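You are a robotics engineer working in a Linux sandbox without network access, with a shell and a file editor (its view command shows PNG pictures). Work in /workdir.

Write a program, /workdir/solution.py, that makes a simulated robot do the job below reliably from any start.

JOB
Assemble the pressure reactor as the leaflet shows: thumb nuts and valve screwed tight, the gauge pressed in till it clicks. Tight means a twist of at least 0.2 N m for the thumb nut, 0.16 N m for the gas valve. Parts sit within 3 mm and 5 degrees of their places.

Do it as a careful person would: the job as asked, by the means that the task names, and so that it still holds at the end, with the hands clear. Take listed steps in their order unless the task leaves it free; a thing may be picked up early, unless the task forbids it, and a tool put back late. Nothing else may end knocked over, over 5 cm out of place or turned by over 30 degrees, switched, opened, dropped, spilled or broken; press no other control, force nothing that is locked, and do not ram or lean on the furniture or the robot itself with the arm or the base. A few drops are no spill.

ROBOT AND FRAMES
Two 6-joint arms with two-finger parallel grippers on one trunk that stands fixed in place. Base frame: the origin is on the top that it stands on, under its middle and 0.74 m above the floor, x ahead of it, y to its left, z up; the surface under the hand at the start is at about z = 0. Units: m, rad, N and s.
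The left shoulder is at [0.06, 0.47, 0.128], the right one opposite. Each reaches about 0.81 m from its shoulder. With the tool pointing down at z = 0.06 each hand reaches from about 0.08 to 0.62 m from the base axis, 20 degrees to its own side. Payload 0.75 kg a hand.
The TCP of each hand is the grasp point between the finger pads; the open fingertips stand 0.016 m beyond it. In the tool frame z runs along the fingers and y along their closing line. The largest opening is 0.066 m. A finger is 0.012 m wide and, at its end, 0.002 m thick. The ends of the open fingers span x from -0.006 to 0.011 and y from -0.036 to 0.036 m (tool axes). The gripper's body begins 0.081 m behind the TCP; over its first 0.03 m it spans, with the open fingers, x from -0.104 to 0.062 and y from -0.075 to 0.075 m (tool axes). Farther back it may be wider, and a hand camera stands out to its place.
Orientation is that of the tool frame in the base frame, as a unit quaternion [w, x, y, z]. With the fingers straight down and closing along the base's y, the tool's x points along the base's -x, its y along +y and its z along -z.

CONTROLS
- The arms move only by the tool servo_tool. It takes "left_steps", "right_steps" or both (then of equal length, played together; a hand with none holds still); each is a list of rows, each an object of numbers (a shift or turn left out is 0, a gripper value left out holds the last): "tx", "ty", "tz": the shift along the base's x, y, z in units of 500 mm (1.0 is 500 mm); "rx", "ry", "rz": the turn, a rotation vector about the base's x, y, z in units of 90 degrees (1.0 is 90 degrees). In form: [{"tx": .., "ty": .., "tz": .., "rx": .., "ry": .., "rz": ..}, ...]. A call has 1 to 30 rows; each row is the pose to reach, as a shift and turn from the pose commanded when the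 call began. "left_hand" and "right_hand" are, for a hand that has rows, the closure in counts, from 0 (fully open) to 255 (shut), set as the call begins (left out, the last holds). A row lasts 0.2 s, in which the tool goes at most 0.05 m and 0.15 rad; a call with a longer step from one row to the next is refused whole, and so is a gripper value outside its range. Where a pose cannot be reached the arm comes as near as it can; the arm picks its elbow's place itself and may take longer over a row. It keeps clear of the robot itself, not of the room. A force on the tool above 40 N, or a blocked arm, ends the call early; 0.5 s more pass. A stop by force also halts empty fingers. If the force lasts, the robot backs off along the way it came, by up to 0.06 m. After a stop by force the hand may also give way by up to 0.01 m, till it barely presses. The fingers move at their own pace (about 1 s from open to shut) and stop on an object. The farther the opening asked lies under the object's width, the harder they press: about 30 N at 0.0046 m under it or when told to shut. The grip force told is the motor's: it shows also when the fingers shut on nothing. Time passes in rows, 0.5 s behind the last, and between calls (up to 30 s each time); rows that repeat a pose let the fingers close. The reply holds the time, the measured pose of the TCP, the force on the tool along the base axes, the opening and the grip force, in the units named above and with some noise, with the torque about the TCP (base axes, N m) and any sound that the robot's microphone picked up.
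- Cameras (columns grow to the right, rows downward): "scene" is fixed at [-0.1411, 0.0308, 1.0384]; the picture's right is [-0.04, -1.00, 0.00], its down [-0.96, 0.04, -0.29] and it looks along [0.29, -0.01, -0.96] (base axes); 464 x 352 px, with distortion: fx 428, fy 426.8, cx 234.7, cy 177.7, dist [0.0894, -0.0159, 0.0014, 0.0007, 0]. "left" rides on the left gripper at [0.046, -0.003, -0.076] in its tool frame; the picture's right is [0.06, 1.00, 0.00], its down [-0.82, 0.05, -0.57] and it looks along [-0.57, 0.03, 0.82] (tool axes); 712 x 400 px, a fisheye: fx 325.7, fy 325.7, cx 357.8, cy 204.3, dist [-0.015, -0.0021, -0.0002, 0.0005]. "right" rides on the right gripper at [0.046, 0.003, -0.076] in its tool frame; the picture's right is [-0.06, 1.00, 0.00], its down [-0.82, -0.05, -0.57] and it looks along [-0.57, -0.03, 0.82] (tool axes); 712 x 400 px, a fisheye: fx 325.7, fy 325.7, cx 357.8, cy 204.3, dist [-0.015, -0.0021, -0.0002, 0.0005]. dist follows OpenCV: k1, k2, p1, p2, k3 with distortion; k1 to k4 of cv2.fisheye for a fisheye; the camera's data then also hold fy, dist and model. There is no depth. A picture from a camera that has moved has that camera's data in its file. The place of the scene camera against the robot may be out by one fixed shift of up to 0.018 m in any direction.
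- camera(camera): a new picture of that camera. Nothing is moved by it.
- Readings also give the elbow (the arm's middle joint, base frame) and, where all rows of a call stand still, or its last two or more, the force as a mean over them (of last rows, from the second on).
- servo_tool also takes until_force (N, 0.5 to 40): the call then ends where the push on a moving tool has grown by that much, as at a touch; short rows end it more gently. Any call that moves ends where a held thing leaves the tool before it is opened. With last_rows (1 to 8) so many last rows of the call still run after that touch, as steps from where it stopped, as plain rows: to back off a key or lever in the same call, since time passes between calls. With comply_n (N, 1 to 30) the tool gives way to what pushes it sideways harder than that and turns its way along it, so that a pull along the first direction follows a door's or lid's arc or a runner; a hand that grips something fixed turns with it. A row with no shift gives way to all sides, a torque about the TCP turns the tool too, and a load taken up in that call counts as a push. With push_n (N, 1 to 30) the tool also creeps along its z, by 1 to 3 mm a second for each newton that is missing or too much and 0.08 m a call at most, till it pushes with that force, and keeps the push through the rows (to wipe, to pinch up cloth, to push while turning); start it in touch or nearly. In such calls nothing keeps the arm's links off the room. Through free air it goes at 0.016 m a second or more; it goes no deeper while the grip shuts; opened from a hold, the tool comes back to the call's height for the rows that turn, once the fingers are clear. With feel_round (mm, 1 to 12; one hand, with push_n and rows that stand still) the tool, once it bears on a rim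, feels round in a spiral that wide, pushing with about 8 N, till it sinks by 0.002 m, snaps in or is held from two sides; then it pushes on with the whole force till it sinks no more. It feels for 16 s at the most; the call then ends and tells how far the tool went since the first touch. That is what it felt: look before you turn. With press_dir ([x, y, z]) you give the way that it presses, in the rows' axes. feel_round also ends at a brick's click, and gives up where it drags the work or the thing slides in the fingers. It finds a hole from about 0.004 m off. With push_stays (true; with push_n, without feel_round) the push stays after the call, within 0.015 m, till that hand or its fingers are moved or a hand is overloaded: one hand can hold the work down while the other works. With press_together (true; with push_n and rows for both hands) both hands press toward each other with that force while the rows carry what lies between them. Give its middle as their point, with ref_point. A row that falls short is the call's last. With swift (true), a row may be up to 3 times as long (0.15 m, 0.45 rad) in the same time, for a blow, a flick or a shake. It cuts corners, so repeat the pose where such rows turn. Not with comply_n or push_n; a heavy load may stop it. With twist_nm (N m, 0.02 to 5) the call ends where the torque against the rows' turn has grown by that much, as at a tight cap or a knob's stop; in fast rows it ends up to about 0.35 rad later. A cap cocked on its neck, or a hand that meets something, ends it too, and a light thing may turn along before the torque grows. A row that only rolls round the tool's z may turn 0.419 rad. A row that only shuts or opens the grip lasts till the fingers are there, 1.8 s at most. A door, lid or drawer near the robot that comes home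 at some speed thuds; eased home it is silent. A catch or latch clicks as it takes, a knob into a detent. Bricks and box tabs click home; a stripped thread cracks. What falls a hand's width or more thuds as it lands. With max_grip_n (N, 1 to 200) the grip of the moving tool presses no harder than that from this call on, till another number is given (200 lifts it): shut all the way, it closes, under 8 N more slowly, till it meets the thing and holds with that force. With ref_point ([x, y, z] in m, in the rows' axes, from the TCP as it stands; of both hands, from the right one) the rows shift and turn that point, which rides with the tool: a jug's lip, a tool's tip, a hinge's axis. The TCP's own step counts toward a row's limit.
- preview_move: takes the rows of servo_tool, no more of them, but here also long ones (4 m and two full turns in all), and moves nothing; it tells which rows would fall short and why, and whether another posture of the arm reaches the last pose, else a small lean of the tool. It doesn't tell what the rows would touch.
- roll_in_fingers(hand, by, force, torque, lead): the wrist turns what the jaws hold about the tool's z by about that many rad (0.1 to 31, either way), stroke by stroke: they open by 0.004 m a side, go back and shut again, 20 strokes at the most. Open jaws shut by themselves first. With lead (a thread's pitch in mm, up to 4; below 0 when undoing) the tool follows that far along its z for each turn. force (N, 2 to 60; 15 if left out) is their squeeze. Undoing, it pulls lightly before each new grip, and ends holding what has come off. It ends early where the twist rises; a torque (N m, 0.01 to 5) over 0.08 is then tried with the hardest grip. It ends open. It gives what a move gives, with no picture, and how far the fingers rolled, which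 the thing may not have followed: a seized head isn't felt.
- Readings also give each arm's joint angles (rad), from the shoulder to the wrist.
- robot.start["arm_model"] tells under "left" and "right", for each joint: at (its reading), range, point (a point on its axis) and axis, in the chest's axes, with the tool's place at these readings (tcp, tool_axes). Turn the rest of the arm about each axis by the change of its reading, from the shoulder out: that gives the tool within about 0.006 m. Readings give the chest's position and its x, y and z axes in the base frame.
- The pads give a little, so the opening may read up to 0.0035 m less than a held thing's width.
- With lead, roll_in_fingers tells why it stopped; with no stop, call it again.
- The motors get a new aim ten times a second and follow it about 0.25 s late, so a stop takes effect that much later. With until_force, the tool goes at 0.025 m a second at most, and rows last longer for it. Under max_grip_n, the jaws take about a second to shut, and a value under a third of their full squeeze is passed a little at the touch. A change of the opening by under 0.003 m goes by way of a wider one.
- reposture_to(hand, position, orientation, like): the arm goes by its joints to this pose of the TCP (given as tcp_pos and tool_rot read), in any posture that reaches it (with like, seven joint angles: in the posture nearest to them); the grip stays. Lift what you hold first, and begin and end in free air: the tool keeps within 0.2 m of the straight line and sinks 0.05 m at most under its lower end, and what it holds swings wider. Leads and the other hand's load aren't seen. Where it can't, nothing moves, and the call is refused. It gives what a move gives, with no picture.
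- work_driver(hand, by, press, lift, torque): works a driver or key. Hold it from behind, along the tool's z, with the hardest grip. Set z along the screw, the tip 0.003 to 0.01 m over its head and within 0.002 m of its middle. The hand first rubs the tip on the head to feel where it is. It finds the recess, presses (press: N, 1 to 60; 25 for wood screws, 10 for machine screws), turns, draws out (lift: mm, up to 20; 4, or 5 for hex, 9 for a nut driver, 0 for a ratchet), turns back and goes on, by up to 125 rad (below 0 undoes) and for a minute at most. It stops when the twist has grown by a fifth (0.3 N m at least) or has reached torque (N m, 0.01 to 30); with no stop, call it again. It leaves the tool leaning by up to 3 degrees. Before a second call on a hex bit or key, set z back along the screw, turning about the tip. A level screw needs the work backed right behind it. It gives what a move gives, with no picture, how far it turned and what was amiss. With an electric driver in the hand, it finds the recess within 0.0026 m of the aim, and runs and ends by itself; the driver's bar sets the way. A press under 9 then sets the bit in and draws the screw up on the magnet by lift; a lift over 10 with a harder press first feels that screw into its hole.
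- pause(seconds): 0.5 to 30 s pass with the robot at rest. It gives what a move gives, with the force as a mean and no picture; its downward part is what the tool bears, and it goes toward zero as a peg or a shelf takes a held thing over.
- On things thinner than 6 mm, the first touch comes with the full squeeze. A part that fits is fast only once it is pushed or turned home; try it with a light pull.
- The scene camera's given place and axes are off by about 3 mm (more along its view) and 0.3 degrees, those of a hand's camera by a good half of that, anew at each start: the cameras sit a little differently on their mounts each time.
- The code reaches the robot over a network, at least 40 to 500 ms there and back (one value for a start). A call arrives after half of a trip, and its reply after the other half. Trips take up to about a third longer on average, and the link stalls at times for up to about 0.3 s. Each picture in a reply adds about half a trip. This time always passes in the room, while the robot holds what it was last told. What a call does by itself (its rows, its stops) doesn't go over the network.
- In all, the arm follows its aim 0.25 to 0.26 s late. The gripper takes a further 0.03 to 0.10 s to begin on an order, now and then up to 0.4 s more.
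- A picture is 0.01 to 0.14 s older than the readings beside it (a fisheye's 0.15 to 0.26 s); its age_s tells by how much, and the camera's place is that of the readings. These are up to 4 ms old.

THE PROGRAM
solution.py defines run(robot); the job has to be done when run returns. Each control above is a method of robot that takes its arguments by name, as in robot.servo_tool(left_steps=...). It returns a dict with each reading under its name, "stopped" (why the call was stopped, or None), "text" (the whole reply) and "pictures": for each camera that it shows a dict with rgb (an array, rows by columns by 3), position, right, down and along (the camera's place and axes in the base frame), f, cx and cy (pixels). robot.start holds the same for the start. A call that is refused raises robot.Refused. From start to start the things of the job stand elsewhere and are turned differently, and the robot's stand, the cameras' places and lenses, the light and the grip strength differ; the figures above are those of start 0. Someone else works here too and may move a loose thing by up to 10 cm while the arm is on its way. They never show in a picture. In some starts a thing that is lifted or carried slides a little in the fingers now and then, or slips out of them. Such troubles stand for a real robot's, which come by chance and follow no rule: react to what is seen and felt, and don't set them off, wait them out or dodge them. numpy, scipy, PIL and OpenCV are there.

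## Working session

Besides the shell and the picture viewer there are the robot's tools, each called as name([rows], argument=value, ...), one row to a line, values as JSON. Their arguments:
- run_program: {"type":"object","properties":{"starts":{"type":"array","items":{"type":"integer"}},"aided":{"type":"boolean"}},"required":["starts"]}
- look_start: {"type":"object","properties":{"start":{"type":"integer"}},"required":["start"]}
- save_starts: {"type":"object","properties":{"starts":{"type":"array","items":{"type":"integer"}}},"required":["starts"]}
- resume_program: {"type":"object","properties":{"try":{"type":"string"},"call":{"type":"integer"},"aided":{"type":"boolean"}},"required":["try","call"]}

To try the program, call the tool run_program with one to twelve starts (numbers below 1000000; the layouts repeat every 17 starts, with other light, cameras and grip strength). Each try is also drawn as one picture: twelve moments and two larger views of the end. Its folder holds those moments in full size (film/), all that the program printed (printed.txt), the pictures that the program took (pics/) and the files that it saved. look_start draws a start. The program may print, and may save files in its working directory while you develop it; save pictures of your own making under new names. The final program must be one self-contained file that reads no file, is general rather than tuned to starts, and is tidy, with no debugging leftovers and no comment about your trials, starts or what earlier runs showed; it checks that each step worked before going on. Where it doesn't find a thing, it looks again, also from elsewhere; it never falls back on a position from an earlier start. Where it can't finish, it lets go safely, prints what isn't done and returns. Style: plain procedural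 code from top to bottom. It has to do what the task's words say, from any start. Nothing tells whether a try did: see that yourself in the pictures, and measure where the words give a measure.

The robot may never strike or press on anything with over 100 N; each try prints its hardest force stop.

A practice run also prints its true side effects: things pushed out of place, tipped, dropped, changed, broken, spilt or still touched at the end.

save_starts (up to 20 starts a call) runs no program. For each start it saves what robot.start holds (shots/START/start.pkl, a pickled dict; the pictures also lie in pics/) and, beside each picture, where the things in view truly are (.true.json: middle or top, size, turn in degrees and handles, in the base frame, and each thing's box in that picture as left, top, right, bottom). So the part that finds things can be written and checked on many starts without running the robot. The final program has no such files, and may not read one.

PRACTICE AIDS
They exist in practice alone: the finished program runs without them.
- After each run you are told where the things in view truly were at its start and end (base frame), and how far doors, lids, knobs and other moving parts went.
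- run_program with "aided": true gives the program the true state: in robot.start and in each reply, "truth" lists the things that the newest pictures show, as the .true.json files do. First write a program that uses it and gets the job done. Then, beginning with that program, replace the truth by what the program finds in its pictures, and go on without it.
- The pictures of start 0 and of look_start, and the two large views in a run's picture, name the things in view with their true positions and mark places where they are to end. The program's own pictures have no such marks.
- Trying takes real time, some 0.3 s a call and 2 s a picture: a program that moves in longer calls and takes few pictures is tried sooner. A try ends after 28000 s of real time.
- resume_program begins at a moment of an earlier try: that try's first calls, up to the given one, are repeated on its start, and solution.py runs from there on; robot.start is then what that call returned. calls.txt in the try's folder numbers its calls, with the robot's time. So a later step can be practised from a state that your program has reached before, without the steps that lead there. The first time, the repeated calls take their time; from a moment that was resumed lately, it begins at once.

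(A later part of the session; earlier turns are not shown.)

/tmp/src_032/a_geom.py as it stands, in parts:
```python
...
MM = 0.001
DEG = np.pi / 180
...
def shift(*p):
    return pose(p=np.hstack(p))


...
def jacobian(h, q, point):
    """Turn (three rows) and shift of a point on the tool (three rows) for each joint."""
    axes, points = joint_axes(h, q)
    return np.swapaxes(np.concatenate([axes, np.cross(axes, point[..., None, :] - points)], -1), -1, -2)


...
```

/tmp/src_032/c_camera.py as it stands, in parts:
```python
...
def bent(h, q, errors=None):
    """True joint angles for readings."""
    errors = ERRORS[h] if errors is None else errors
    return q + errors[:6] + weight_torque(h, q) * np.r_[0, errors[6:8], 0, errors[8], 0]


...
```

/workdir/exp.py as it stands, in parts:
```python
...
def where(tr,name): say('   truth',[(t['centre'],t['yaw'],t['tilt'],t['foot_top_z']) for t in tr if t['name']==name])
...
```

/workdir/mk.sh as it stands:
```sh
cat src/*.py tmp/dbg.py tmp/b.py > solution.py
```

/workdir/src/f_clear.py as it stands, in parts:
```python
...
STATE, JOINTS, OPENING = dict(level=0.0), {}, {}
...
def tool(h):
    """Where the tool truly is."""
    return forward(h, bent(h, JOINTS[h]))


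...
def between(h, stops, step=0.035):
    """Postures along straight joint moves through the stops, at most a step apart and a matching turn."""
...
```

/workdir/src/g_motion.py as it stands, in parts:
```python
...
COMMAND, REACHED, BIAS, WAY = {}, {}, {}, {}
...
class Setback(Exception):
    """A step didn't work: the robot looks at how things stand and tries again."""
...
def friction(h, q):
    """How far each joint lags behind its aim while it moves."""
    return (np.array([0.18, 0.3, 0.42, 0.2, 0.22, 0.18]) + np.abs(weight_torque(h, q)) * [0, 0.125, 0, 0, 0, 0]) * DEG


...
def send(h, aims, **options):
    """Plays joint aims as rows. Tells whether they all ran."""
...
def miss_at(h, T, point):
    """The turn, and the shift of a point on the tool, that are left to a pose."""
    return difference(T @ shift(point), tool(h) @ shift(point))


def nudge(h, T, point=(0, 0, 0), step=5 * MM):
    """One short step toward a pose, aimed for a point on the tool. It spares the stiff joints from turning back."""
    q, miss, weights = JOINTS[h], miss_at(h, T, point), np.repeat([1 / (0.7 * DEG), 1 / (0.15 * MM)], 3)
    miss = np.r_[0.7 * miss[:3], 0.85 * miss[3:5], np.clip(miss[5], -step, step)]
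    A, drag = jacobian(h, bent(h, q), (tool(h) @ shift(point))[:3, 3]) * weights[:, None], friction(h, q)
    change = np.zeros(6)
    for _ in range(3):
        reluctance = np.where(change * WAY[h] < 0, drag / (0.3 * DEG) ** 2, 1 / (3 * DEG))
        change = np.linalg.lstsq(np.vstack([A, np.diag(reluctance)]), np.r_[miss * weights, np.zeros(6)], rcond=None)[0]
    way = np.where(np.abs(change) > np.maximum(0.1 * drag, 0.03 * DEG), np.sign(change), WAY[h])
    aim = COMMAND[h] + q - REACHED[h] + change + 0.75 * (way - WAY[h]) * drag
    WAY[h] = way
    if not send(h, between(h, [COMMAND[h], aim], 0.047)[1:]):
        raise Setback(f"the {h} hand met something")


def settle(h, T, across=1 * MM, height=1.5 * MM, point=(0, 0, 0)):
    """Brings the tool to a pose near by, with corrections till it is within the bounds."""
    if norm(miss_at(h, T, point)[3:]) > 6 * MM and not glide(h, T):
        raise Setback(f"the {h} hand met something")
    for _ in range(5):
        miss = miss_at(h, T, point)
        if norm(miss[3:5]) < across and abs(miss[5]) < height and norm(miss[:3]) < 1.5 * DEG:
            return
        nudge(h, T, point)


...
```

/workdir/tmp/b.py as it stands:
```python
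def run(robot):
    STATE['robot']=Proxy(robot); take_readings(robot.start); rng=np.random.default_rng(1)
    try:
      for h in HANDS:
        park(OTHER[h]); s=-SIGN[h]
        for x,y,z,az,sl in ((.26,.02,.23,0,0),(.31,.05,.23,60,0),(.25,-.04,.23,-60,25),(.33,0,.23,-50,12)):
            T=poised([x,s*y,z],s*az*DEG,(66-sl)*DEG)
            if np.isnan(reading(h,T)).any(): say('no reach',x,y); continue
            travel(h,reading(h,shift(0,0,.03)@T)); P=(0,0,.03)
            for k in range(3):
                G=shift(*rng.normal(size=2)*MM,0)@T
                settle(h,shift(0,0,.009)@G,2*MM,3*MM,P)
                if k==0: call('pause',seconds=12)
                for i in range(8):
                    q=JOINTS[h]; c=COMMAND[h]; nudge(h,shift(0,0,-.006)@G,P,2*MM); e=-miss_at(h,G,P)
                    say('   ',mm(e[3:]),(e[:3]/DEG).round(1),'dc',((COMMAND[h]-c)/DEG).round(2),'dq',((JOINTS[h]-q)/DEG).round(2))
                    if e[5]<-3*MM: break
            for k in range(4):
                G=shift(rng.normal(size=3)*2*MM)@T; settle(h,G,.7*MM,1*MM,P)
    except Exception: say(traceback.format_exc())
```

```bash
cd /workdir; cut -c1-170 runs/033_start121/log.txt | cut -d' ' -f1,4- | head -100
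```

```text
5   settle left 1 [ 0.1  0.7 -1.7] [0.2 0.2 0.2]  [2.8, -7.0, 3.0]
7     [-0.2  0.6  5.9] [-0.2  0.4  0.2] dc [ 0.29 -0.37  0.71  0.01 -0.68 -0.29] dq [-0.01 -0.2   0.94  0.31 -0.81 -0.07]
8     [0.1 0.3 5.4] [-0.2  0.1 -0. ] dc [ 0.05  0.    0.39 -0.38 -0.38 -0.11] dq [ 0.09 -0.07  0.21 -0.22 -0.25 -0.2 ]
9     [0.2 0.1 2.5] [-0.1  0.1 -0. ] dc [ 0.07  0.    0.39 -0.12 -0.31  0.02] dq [ 0.01 -0.06  0.66 -0.03 -0.53 -0.  ]
10     [-0.  -0.7  1.3] [-0.2  0.1 -0.1] dc [ 0.07 -0.03  0.44 -0.1  -0.3   0.02] dq [ 0.05 -0.    0.25  0.04 -0.32 -0.04]
11     [-0.3  0.4 -1.1] [ 0.4 -0.2 -0.1] dc [ 0.02 -0.1   0.55 -0.12 -0.28  0.03] dq [ 0.22 -0.08  0.6  -0.54 -0.17  0.1 ]
12     [-0.  -0.1 -4.2] [ 0.1  0.  -0. ] dc [-0.31 -0.08  0.53  0.36 -0.5   0.02] dq [-0.14 -0.16  0.87  0.3  -0.82  0.03]
13   settle left 1 [ 0.4  1.2 -0.4] [-0.4 -0.2 -0. ]  [-2.7, 6.8, -2.7]
14     [ 0.1 -0.4  7.1] [-0.2  0.  -0. ] dc [ 0.25  0.43 -0.33  0.03  0.16  0.09] dq [ 0.04  0.82 -1.09  0.15  0.64  0.09]
15     [-0.6  0.5  2. ] [ 1.   0.3 -0. ] dc [ 0.03  0.21  0.67 -0.17  0.13  0.01] dq [ 0.13  0.82 -0.39 -0.22  0.8   0.08]
16     [ 0.4 -1.5  1. ] [1.  0.3 0.1] dc [-0.31  0.17  0.11  0.01 -0.48 -0.01] dq [-0.01  0.68 -0.97  0.    0.29  0.07]
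17     [ 0.7  0.2 -6.5] [1.9 0.6 0.2] dc [-0.03 -0.01  0.43  0.02  0.38 -0.03] dq [-0.07 -0.02  1.55 -0.09 -0.67  0.03]
19   settle left 2 [0.1 0.5 1.7] [ 0.3  0.2 -0.1]  [2.7, -6.6, 1.5]
20     [-0.3  1.4  9.2] [ 0.6  0.4 -0.1] dc [ 0.03  0.02  0.37 -0.   -0.65  0.31] dq [ 0.   -0.03  0.34  0.01  0.    0.  ]
21     [-0.9 -0.   6. ] [ 0.4  0.6 -0.2] dc [ 0.03 -0.2   0.74 -0.01 -0.83  0.11] dq [-0.01 -0.08  0.78  0.3  -0.79 -0.03]
22     [-0.2  0.5  3.4] [0.5 0.5 0.1] dc [-0.05 -0.35  1.   -0.38 -0.84  0.08] dq [-0.02 -0.24  0.93 -0.18 -0.63  0.25]
23     [1.1 1.  1.3] [ 0.  -0.2  0.2] dc [ 0.32 -0.34  0.97 -0.1  -0.86 -0.01] dq [ 0.02 -1.06  2.21 -0.39 -1.85  0.02]
24     [-0.8 -0.1  0.1] [ 0.  -0.2 -0. ] dc [ 0.12  0.    0.39  0.34 -0.36 -0.  ] dq [ 0.25 -0.03  0.29 -0.01 -0.26  0.04]
25     [-0.7  0.   0.3] [ 0.  -0.2 -0. ] dc [-0.36  0.    0.39  0.04 -0.33 -0.02] dq [-0.01 -0.02 -0.01 -0.    0.02 -0.01]
26     [-0.4  0.3 -1.3] [ 0.1 -0.1  0. ] dc [-0.11  0.    0.39  0.11 -0.34 -0.03] dq [-0.06 -0.04  0.37  0.05 -0.24 -0.03]
27     [ 0.1 -0.3 -3.4] [-0.1  0.1  0.1] dc [-0.07  0.    0.39  0.09 -0.37 -0.02] dq [-0.17 -0.01  0.41  0.3  -0.47 -0.02]
32   settle left 5 [-0.8 -0.4 -1. ] [-0.7 -0.2  0.1]  [2.7, -6.3, 2.6]
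37   settle left 5 [-0.  -0.   1.7] [-1.4 -0.7  0.1]  [2.9, -5.5, 2.7]
40   settle left 3 [ 0.1 -0.1 -0.5] [-1.2 -0.7 -0. ]  [2.0, -4.3, 1.2]
45   settle left 5 [ 1.2 -1.2  2.1] [-2.  -1.  -0.1]  [0.2, -1.2, -1.5]
47   settle left 1 [ 0.4  1.9 -1.1] [0.4 0.4 0.2]  [4.5, -6.6, 2.5]
49     [-1.4 -0.4  7. ] [-0.1 -0.2 -0.2] dc [ 0.38 -0.54  1.13  0.02 -1.22  0.04] dq [ 0.48 -0.1   0.52 -0.23 -0.81  0.01]
50     [ 0.1 -0.4  6. ] [-0.2 -0.3  0.1] dc [-0.39  0.    0.39 -0.14 -0.35 -0.  ] dq [-0.12 -0.08  0.32 -0.08 -0.44  0.12]
51     [-0.1  0.4  2.7] [-0.1 -0.2  0.1] dc [-0.03  0.    0.39  0.34 -0.19 -0.02] dq [-0.06 -0.33  1.2   0.08 -0.75 -0.03]
52     [-1.1 -0.2  2.7] [-0.3 -0.   0.1] dc [-0.02  0.    0.39  0.07 -0.35 -0.02] dq [ 0.02 -0.    0.    0.25 -0.01  0.13]
53     [0.2 0.3 1.9] [-0.2 -0.2  0.1] dc [-0.09  0.    0.39 -0.34 -0.35 -0.34] dq [-0.07 -0.05  0.24 -0.21 -0.24 -0.15]
54     [ 0.5  0.3 -0.2] [-0.1 -0.2  0.1] dc [ 0.03  0.    0.39  0.02 -0.3  -0.04] dq [-0.01 -0.03  0.46 -0.04 -0.39 -0.06]
55     [-0.1 -0.3 -1.7] [-0.2  0.  -0.2] dc [ 0.31  0.    0.39  0.33 -0.27 -0.  ] dq [-0.01 -0.03  0.33  0.25 -0.27 -0.2 ]
56     [-0.7 -0.2 -2.8] [-0.2  0.1 -0.2] dc [-0.01  0.    0.39 -0.03 -0.25  0.3 ] dq [ 0.01 -0.04  0.29  0.09 -0.14  0.02]
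57   settle left 1 [-0.7  0.6  0.1] [-0.2 -0.2 -0.1]  [-3.4, 5.3, -3.5]
58     [1.1 0.4 8.9] [-0.2 -0.2  0.1] dc [-0.2   0.31 -0.13  0.01  0.01  0.05] dq [-0.17  0.36 -0.56  0.01  0.22  0.03]
59     [-1.1 -1.1  6.9] [0.3 0.2 0.1] dc [0.37 0.23 0.01 0.34 0.13 0.04] dq [ 0.28  0.77 -0.9   0.07  0.83  0.31]
60     [0.7 0.3 4.6] [0.6 0.3 0.1] dc [-0.4   0.2   0.68 -0.34  0.11 -0.34] dq [-0.23  0.07  0.34 -0.09 -0.13 -0.27]
61     [-0.1  0.3  1. ] [ 0.8  0.5 -0.1] dc [ 0.33  0.09  0.25  0.33 -0.45  0.01] dq [ 0.05 -0.08  0.83  0.07 -0.49 -0.11]
62     [-0.2  0.1 -0.6] [ 0.9  0.5 -0.1] dc [-0.   -0.01  0.41  0.02 -0.35  0.03] dq [ 0.02  0.03  0.27  0.   -0.22  0.02]
63     [-0.8 -0.8 -2.1] [ 0.9  0.5 -0.3] dc [-0.01 -0.01  0.41  0.   -0.32  0.02] dq [ 0.11 -0.02  0.31 -0.   -0.33 -0.04]
64     [-0.1 -0.9 -4.6] [ 1.   0.8 -0.2] dc [-0.37 -0.01  0.41 -0.02 -0.23  0.03] dq [-0.11  0.33 -0.07  0.13  0.04  0.01]
65   settle left 1 [-0.2 -0.2  1.2] [ 0.1  0.1 -0.1]  [0.7, -0.8, -1.2]
66     [ 0.6  1.5 10. ] [ 0.2 -0.1 -0. ] dc [-0.03  0.07  0.91  0.   -0.47  0.02] dq [-0.08 -0.34  0.62 -0.22 -0.27 -0.03]
67     [-1.4 -0.2  7.5] [ 0.1  0.1 -0. ] dc [ 0.37  0.    0.39  0.37 -0.46  0.31] dq [ 0.19 -0.07  0.6   0.25 -0.53  0.27]
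68     [-0.5  0.2  3.6] [ 0.2  0.3 -0. ] dc [-0.38 -0.04  0.46 -0.34 -0.43 -0.31] dq [-0.15 -0.04  0.86  0.08 -0.61 -0.14]
69     [1.  0.2 0.8] [ 0.1 -0.1  0.1] dc [-0.   -0.16  0.67 -0.07 -0.6  -0.01] dq [-0.05 -0.4   1.22 -0.23 -1.17 -0.  ]
70     [ 0.  -0.4  0.2] [-0.1  0.1 -0.1] dc [ 0.34 -0.1   0.57  0.34 -0.36  0.01] dq [ 0.02 -0.06  0.21  0.25 -0.16 -0.15]
71     [ 0.1 -0.5 -1.1] [-0.1  0.1 -0.3] dc [-0.01 -0.09  0.55 -0.03 -0.35  0.03] dq [ 0.   -0.02  0.29 -0.01 -0.25 -0.11]
72     [ 0.1 -0.5 -1. ] [-0.1  0.1 -0.3] dc [-0.01 -0.13  0.61 -0.02 -0.38  0.33] dq [-0.   -0.01 -0.01  0.    0.01  0.  ]
73     [-0.7  0.5 -7. ] [0.4 0.5 0.1] dc [-0.01 -0.13  0.6  -0.03 -0.37  0.16] dq [-0.01 -0.07  1.29  0.08 -0.64  0.35]
74   settle left 1 [ 0.4  0.1 -0.3] [-0.1 -0.   0.2]  [-3.0, 5.4, -3.3]
79   settle left 5 [-1.  -0.7 -0.1] [ 0.3  0.1 -0.1]  [-0.4, -0.4, 0.5]
81   settle left 2 [ 0.4  0.5 -0.2] [-0.1  0.1 -0. ]  [-2.4, 4.9, -1.5]
86   settle left 5 [ 0.4  0.9 -1.3] [1.3 0.8 0.1]  [-2.9, 3.7, -1.9]
88   settle left 1 [-0.6  1.2 -1.4] [ 0.4  0.1 -0.3]  [1.8, -6.0, 1.9]
90     [ 0.2 -0.4  8.2] [-0.5 -0.3 -0.1] dc [-0.18 -0.43  0.86 -0.14 -1.17  0.3 ] dq [-0.04 -0.05  0.62 -0.04 -1.26  0.37]
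91     [ 0.7 -0.1  8.2] [-0.5 -0.4  0.1] dc [-0.01  0.01  0.32  0.01 -0.16  0.07] dq [-0.   -0.03  0.06 -0.16 -0.04  0.22]
92     [ 0.  -0.2  8.1] [-0.6 -0.2  0.3] dc [ 0.31  0.01  0.32  0.29 -0.19 -0.  ] dq [ 0.05 -0.01  0.02  0.07  0.03  0.24]
93     [-1.7  0.2  5.9] [-0.4  0.2 -0.1] dc [-0.    0.01  0.34 -0.01 -0.24 -0.33] dq [-0.03 -0.04  0.38  0.45 -0.08 -0.4 ]
94     [1.7 0.5 1.6] [-0.4 -0.2 -0.2] dc [-0.38  0.01  0.41 -0.37 -0.53 -0.07] dq [-0.26 -0.04  0.97 -0.25 -1.09 -0.26]
95     [0.2 0.5 0.3] [-0.3 -0.1 -0.2] dc [ 0.4   0.01  0.35  0.35 -0.28  0.35] dq [ 0.15 -0.05  0.28  0.   -0.12  0.17]
96     [-0.7  0.3 -0.9] [-0.3 -0.1 -0. ] dc [ 0.04  0.01  0.39 -0.34 -0.44  0.16] dq [ 0.15  0.01  0.22 -0.15 -0.17  0.31]
97     [ 0.3 -0.3 -1.6] [-0.5 -0.3  0.1] dc [-0.32  0.01  0.39 -0.   -0.46  0.  ] dq [-0.05 -0.    0.22 -0.09 -0.43  0.1 ]
98   settle left 1 [ 1.  -0.8  0.6] [-0.1  0.1  0.2]  [-1.0, 5.0, -2.1]
99     [-0.1 -0.9  9.4] [-0.   0.1  0.1] dc [ 0.33  0.14  0.02  0.01  0.3  -0.12] dq [ 0.11  0.01 -0.02 -0.    0.1  -0.03]
100     [ 0.1 -0.5  8.5] [ 0.3  0.  -0.2] dc [-0.01  0.15  0.02 -0.36  0.23 -0.06] dq [-0.02  0.1  -0.04 -0.04  0.16 -0.35]
101     [0.5 0.8 4.1] [ 1.   0.1 -0.2] dc [-0.01  0.14  0.69  0.02  0.12  0.32] dq [-0.01  0.24  0.26 -0.18  0.18 -0.02]
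102     [-0.4  0.4  1.7] [1.1 0.5 0.3] dc [ 0.06  0.18  0.08  0.02 -0.47  0.28] dq [ 0.07  0.24 -0.01  0.07  0.07  0.63]
103     [-0.1  0.2  0.5] [1.1 0.3 0.1] dc [ 0.   -0.01  0.43 -0.06 -0.5  -0.31] dq [ 0.02  0.03  0.2  -0.09 -0.26 -0.21]
104     [-0.  -0.5 -0.2] [1.  0.3 0.1] dc [-0.02 -0.01  0.4   0.01 -0.4   0.01] dq [-0.01  0.04  0.09  0.05 -0.23  0.03]
105     [ 0.  -0.5 -2.7] [1.1 0.3 0.1] dc [-0.02 -0.01  0.37  0.   -0.23 -0.  ] dq [-0.    0.04  0.39 -0.01 -0.32 -0.05]
106     [-0.2 -0.4 -5.5] [1.2 0.4 0. ] dc [-0.02 -0.02  0.37  0.01 -0.23  0.02] dq [ 0.01 -0.06  0.63 -0.   -0.54  0.04]
109   settle left 3 [0.5 1.6 0.5] [0.  0.  0.5]  [1.4, -1.1, 1.6]
110     [-1.1  1.   9. ] [0.1 0.1 0.1] dc [ 0.34  0.18  0.12  0.03 -0.33 -0.35] dq [ 0.09  0.02  0.05  0.21 -0.02 -0.29]
111     [-0.5  0.5  8.4] [ 0.   0.  -0.2] dc [-0.33  0.17  0.14 -0.02 -0.36 -0.12] dq [-0.07  0.03  0.1   0.06 -0.26 -0.35]
112     [0.4 0.9 3.1] [0.1 0.1 0. ] dc [-0.03  0.11  0.2   0.01 -0.28  0.3 ] dq [-0.12 -0.02  1.    0.04 -0.84  0.13]
113     [-0.3  0.4  1.8] [0.2 0.1 0.1] dc [ 0.33  0.06  0.3  -0.01 -0.4   0.05] dq [ 0.13  0.09  0.1  -0.15 -0.11  0.25]
114     [-0.8 -1.3  1. ] [-0.1  0.1 -0.2] dc [-0.01 -0.    0.41 -0.01 -0.47 -0.02] dq [ 0.03  0.08  0.09  0.21 -0.46 -0.23]
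115     [ 2.  -0.5  0.5] [-0.  -0.1  0. ] dc [-0.36 -0.    0.31 -0.35 -0.05  0.02] dq [-0.19  0.02  0.08 -0.28 -0.1  -0.03]
116     [ 0.9  0.6 -4.2] [0.4 0.2 0.1] dc [ 0.4  -0.    0.29  0.34  0.    0.16] dq [ 0.04  0.05  0.65  0.08 -0.19  0.2 ]
117   settle left 1 [0.1 0.4 0.6] [ 0.  -0.1 -0.1]  [-0.2, 0.5, -1.8]
122   settle left 5 [0.9 0.6 0.9] [ 0.2  0.2 -0.1]  [1.1, -4.0, 2.0]
127   settle left 5 [0.1 0.7 0.9] [-0.2 -0.1  0.2]  [0.3, -1.6, -0.4]
132   settle left 5 [-1.2  0.1 -0.2] [-0.6  0.1 -0.1]  [1.2, -4.3, 0.6]
134   settle left 1 [-0.5  1.2 -1.2] [ 0.2  0.4 -0.1]  [3.0, -6.5, 2.6]
136     [ 0.8  1.1 10.5] [-0.2 -0.2  0.3] dc [ 0.33 -0.43  0.8  -0.44 -0.89  0.01] dq [ 0.09 -0.03  0.03 -0.32 -0.41  0.02]
137     [ 0.   0.9 10.2] [-0.1 -0.3  0.2] dc [ 0.1   0.    0.39  0.02 -0.35 -0.06] dq [ 0.12 -0.01  0.06 -0.09  0.01  0.03]
138     [-0.3 -1.5  9.7] [-0.6 -0.5 -0. ] dc [ 0.02  0.    0.39  0.34 -0.4  -0.07] dq [ 0.12 -0.08  0.31  0.06 -0.7  -0.03]
139     [ 0.4 -0.8  3.7] [-0.3  0.   0. ] dc [-0.37 -0.02  0.36  0.03  0.03 -0.07] dq [-0.23 -0.07  1.25  0.34 -0.73 -0.09]
140     [-0.2  0.5  3.6] [0.  0.2 0. ] dc [ 0.   -0.07  0.47 -0.03 -0.13 -0.02] dq [-0.01 -0.02 -0.02 -0.03  0.38 -0.01]
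141     [-0.1  0.7  4. ] [-0.   0.1  0. ] dc [ 0.02  0.    0.39 -0.02 -0.37 -0.01] dq [-0.01 -0.03 -0.02 -0.    0.02 -0.01]
142     [0.1 0.1 2.9] [-0.1  0.1  0. ] dc [ 0.03  0.    0.4  -0.02 -0.39 -0.  ] dq [ 0.03 -0.06  0.34 -0.05 -0.37  0.02]
143     [ 0.3 -0.3  2.6] [-0.2  0.  -0. ] dc [ 0.02  0.    0.38 -0.01 -0.26 -0.  ] dq [-0.01 -0.02  0.11  0.02 -0.2  -0.03]
144   settle left 1 [ 0.8 -0.4  2.9] [-0.2 -0.3  0.1]  [-2.9, 6.6, -3.5]
145     [ 1.3 -0.8 10.5] [-0.1 -0.2  0.1] dc [ 0.03  0.18  0.01  0.33  0.22 -0.03] dq [-0.03  0.31 -0.29 -0.02  0.13 -0.04]
146     [0.2 0.2 7.8] [ 0.4  0.3 -0.3] dc [ 0.02  0.17  0.01  0.12  0.34 -0.02] dq [-0.09  0.29 -0.11  0.35  0.53 -0.43]
147     [0.  0.3 6.8] [0.5 0.4 0.1] dc [ 0.03  0.19  0.03 -0.02  0.04  0.35] dq [ 0.03 -0.01  0.21 -0.05 -0.08  0.39]
148     [-0.1  0.6  3.4] [1.  0.5 0.1] dc [ 0.2   0.2   0.02 -0.35  0.   -0.  ] dq [ 0.11  0.3   0.08 -0.27  0.13  0.06]
149     [ 0.1 -0.   1.4] [1.2 0.5 0.1] dc [ 0.    0.2   0.02  0.03 -0.39 -0.  ] dq [ 0.02  0.3  -0.15 -0.02  0.03  0.05]
```

```bash
cd /workdir; cat > tmp/t11.py <<'E'
import re,sys,numpy as np
E=[];S=[]
for l in open('runs/%s/log.txt'%sys.argv[1]):
    v=[np.array(x.split(),float) for x in re.findall(r'\[([^\],]*)\]',l)]
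    if ' dc ' in l and abs(v[0][2])<4: E.append(np.r_[v[0],v[1]])
    if 'settle' in l: S.append(np.r_[v[0],int(l.split()[5])])
E=np.array(E); S=np.array(S); r=np.hypot(E[:,0],E[:,1]); print(len(E),'lateral',np.percentile(r,[25,50,75,90,100]).round(2),'tilt',np.percentile(np.hypot(E[:,3],E[:,4]),[50,90,100]).round(2))
S=S[S[:,3]>1]; print('settle',len(S),np.percentile(np.hypot(S[:,0],S[:,1]),[50,90,100]).round(2),np.percentile(abs(S[:,2]),[50,90,100]),S[:,3].mean())
E
python3 tmp/t11.py 033_start121
python3 - <<'E'
f='/workdir/src/g_motion.py'
s=open(f).read(); a=s.index('def nudge'); b=s.index('def settle')
s=s[:a]+'''def nudge(h, T, point=(0, 0, 0), step=5 * MM):
    """One short step toward a pose, aimed for a point on the tool. Joints that needn't turn are eased, so that they stay."""
    q, miss, weights = JOINTS[h], miss_at(h, T, point), np.repeat([1 / (0.7 * DEG), 1 / (0.15 * MM)], 3)
    miss = np.r_[0.5 * miss[:3], 0.6 * miss[3:5], np.clip(0.8 * miss[5], -step, step)]
    A, drag = jacobian(h, bent(h, q), (tool(h) @ shift(point))[:3, 3]) * weights[:, None], friction(h, q)
    change, least = np.zeros(6), np.array([0.03, 0.03, 0.06, 0.1, 0.06, 0.3]) * DEG
    for _ in range(3):
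        reluctance = np.where(change * WAY[h] < 0, drag / (0.3 * DEG) ** 2, 1 / (3 * DEG))
        change = np.linalg.lstsq(np.vstack([A, np.diag(reluctance)]), np.r_[miss * weights, np.zeros(6)], rcond=None)[0]
    way = np.where(np.abs(change) > least, np.sign(change), 0.5 * WAY[h])
    aim = COMMAND[h] + q - REACHED[h] + change + 0.7 * (way - WAY[h]) * drag
    WAY[h] = way
    if not send(h, between(h, [COMMAND[h], aim], 0.047)[1:]):
        raise Setback(f"the {h} hand met something")


'''+s[b:]
open(f,'w').write(s)
E
sh mk.sh
```

```text
88 lateral [0.42 0.61 0.99 1.56 2.31] tilt [0.28 1.24 1.62]
settle 31 [0.61 1.3  1.7 ] [0.7 2.1 2.6] 4.129032258064516
```

run_program(starts=[121])

```text
start 121: the program ran to its end; ended at 452 s after 342 calls; force stops 0; side effects: none; picture: runs/034_start121/film.png
truly, at the start (base frame, m): white liner middle [0.395, 0.383, 0.046], turned 78.0 degrees; liner lid middle [0.259, 0.453, 0.008], turned -63.0 degrees; red gasket middle [0.137, 0.251, 0.029], turned -76.0 degrees; reactor head middle [0.244, 0.278, 0.041], turned -76.0 degrees; thumb nut middle [0.389, 0.154, 0.016], turned 154.0 degrees; thumb nut middle [0.186, 0.046, 0.016], turned -145.0 degrees; thumb nut middle [0.336, 0.009, 0.016], turned -149.0 degrees; thumb nut middle [0.09, -0.012, 0.016], turned -80.0 degrees; gas valve middle [0.332, -0.201, 0.042], turned 20.0 degrees; pressure gauge middle [0.25, 0.012, 0.038], turned -17.0 degrees; green sample tube middle [0.309, -0.415, 0.101], turned -90.0 degrees; yellow sample tube middle [0.257, -0.415, 0.101], turned -90.0 degrees; red sample tube middle [0.361, -0.415, 0.101], turned -90.0 degrees; blue sample tube middle [0.413, -0.415, 0.101], turned -90.0 degrees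; parts board middle [0.2, 0.267, 0.016], turned -76.0 degrees; tube holder middle [0.335, -0.415, 0.026], turned -90.0 degrees
truly, at the end (base frame, m): white liner middle [0.395, 0.383, 0.046], turned 78.0 degrees; liner lid middle [0.259, 0.453, 0.008], turned -63.0 degrees; red gasket middle [0.137, 0.251, 0.029], turned -76.0 degrees; reactor head middle [0.244, 0.278, 0.041], turned -76.0 degrees; thumb nut middle [0.389, 0.154, 0.016], turned 154.0 degrees; thumb nut middle [0.186, 0.046, 0.016], turned -145.0 degrees; thumb nut middle [0.336, 0.009, 0.016], turned -149.0 degrees; thumb nut middle [0.09, -0.012, 0.016], turned -80.0 degrees; gas valve middle [0.332, -0.201, 0.042], turned 20.0 degrees; pressure gauge middle [0.25, 0.012, 0.038], turned -17.0 degrees; leaflet middle [0.521, -0.03, 0.133], turned -91.0 degrees; parts board middle [0.286, -0.149, 0.012], turned -86.0 degrees; parts board middle [0.2, 0.267, 0.016], turned -76.0 degrees; green sample tube middle [0.309, -0.415, 0.101], turned -90.0 degrees; red sample tube middle [0.361, -0.415, 0.101], turned -90.0 degrees; yellow sample tube middle [0.257, -0.415, 0.101], turned -90.0 degrees
```

```bash
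cd /workdir; python3 tmp/t11.py 034_start121; cut -c1-170 runs/034_start121/log.txt | cut -d' ' -f1,4- | sed -n '100,130p'
```

```text
82 lateral [0.37 0.51 0.71 0.86 1.44] tilt [0.36 1.51 1.9 ]
settle 36 [0.5  1.06 1.41] [0.55 1.45 6.9 ] 3.8333333333333335
145     [ 0.4 -0.2 -3.4] [0.3 0.1 0. ] dc [ 0.03 -0.13  0.6   0.02 -0.38  0.01] dq [ 0.03 -0.06  0.93 -0.01 -0.65  0.08]
146   settle left 1 [ 0.9 -0.   2.6] [-0.2 -0.2 -0. ]  [-3.5, 5.4, -2.8]
147     [-0.2 -0.   9.6] [ 0.1  0.3 -0.1] dc [ 0.04  0.18  0.18 -0.    0.12 -0.01] dq [-0.02  0.34 -0.29  0.29  0.43 -0.02]
148     [-0.2 -0.5  8.4] [ 0.1  0.3 -0.1] dc [-0.06  0.19  0.1  -0.04 -0.03 -0.01] dq [ 0.02 -0.02  0.29  0.   -0.28  0.02]
149     [ 1.  -0.1  6.8] [0.4 0.1 0.1] dc [-0.04  0.18  0.07 -0.04  0.17  0.  ] dq [ 0.02  0.16  0.02 -0.34 -0.02  0.08]
150     [0.4 0.6 3.2] [1.  0.5 0.1] dc [0.   0.17 0.06 0.07 0.12 0.01] dq [ 0.01  0.44 -0.16  0.02  0.47  0.01]
151     [0.4 0.6 1. ] [1.2 0.5 0. ] dc [ 0.01  0.19  0.04  0.05 -0.07  0.02] dq [ 0.01 -0.01  0.43 -0.01 -0.26 -0.06]
152     [-0.5 -0.  -1.8] [1.5 1.  0. ] dc [ 0.01  0.19  0.03  0.06 -0.04  0.06] dq [ 0.01  0.61 -0.6   0.24  0.54  0.07]
153     [-0.5  0.2 -5.2] [ 1.7  1.2 -0.1] dc [-0.    0.19  0.04 -0.06 -0.02  0.  ] dq [-0.03 -0.04  0.71  0.05 -0.41 -0.08]
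158   settle left 5 [ 1.  -1.   0.5] [1.2 0.7 0.2]  [-2.4, 3.2, -0.5]
163   settle left 5 [-0.6  0.2  0.3] [ 1.8  1.1 -0.1]  [-2.2, 3.2, -0.6]
168   settle left 5 [0.9 0.  6.9] [1.4 0.6 0.5]  [-1.6, 2.5, -2.8]
173   settle left 5 [-0.1 -0.1  0.1] [1.7 1.2 0.4]  [2.8, -5.0, 0.7]
176   settle right 1 [-0.5  0.3 -2.1] [-0.1  0.2  0.2]  [2.2, 8.5, 3.2]
178     [-0.9  0.3  5.1] [0.1 0.2 0.2] dc [-0.07 -0.12  0.93 -0.11 -0.68  0.01] dq [ 0.    0.01  0.65  0.08 -0.62  0.01]
179     [-0.9  0.2  5.1] [0.1 0.2 0. ] dc [-0.22 -0.41  0.45 -0.08 -0.33  0.02] dq [-0.01 -0.01  0.01  0.01  0.01  0.21]
180     [-0.2 -0.3 -1.1] [-0.2  0.3 -0.1] dc [-0.04  0.35  0.44 -0.05 -0.33 -0.03] dq [-0.09 -0.24  1.62 -0.   -1.13  0.01]
181     [-0.1 -0.4 -1. ] [-0.1  0.3 -0.1] dc [ 0.07 -0.48  0.56 -0.04 -0.48 -0.02] dq [-0.02 -0.02  0.01  0.01  0.   -0.01]
182     [ 0.2 -0.7 -2.8] [-0.2  0.3 -0.1] dc [ 0.05 -0.09  0.54 -0.04 -0.47 -0.02] dq [-0.02 -0.09  0.52 -0.04 -0.36 -0.03]
183     [-0.1 -0.7 -3.8] [-0.  -0.2 -0.1] dc [ 0.2  -0.09  0.55 -0.02 -0.5  -0.01] dq [ 0.21 -0.54  1.11 -0.41 -0.94  0.09]
184   settle right 1 [-1.2 -1.3 -0. ] [ 0.1 -0.2 -0.1]  [-2.8, -5.5, -3.7]
185     [ 0.  -1.2  9.2] [ 0.1 -0.2 -0.1] dc [-0.07  0.34 -0.18 -0.   -0.1  -0.03] dq [-0.12  0.23 -0.43  0.01  0.2  -0.14]
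186     [ 0.8 -0.1  7.3] [ 0.1 -0.2 -0.1] dc [ 0.07  0.27 -0.06  0.04 -0.06  0.02] dq [-0.03  0.25 -0.07 -0.   -0.2  -0.02]
187     [-0.   0.7  3.2] [-0.5  0.5  0. ] dc [0.05 0.21 0.18 0.07 0.21 0.01] dq [-0.05  0.9  -0.73  0.4   0.69 -0.04]
188     [0.2 1.1 2.8] [-0.5  0.5  0. ] dc [ 0.01  0.2   0.13 -0.04  0.12 -0.  ] dq [-0.    0.07 -0.03 -0.   -0.07 -0.  ]
189     [-0.9 -1.  -1.4] [-1.5  0.9  0. ] dc [ 0.    0.19  0.44 -0.04  0.17 -0.01] dq [0.01 0.31 0.3  0.   0.49 0.01]
190     [ 0.5  0.9 -2.9] [-1.2  0.6 -0.1] dc [-0.01  0.2  -0.09 -0.04 -0.48 -0.01] dq [ 0.01  0.11  0.1  -0.17 -0.61  0.06]
191     [ 0.2 -0.2 -7.4] [-1.8  0.8 -0.1] dc [ 0.02 -0.39  0.56 -0.01 -0.13 -0.03] dq [ 0.    0.09  0.75 -0.05 -0.2  -0.01]
192   settle right 1 [-0.7 -0.  -2.1] [-0.2  0.2  0. ]  [2.2, 8.3, 2.6]
193     [0.1 0.3 4.1] [-0.2  0.2 -0. ] dc [-0.17 -0.14  0.63 -0.04 -0.51  0.03] dq [-0.09 -0.08  0.7   0.02 -0.65 -0.06]
194     [ 0.  -0.1  3. ] [-0.   0.1 -0. ] dc [ 0.07 -0.21  0.74 -0.03 -0.52  0.03] dq [ 0.   -0.46  0.98 -0.01 -0.72 -0.  ]
```

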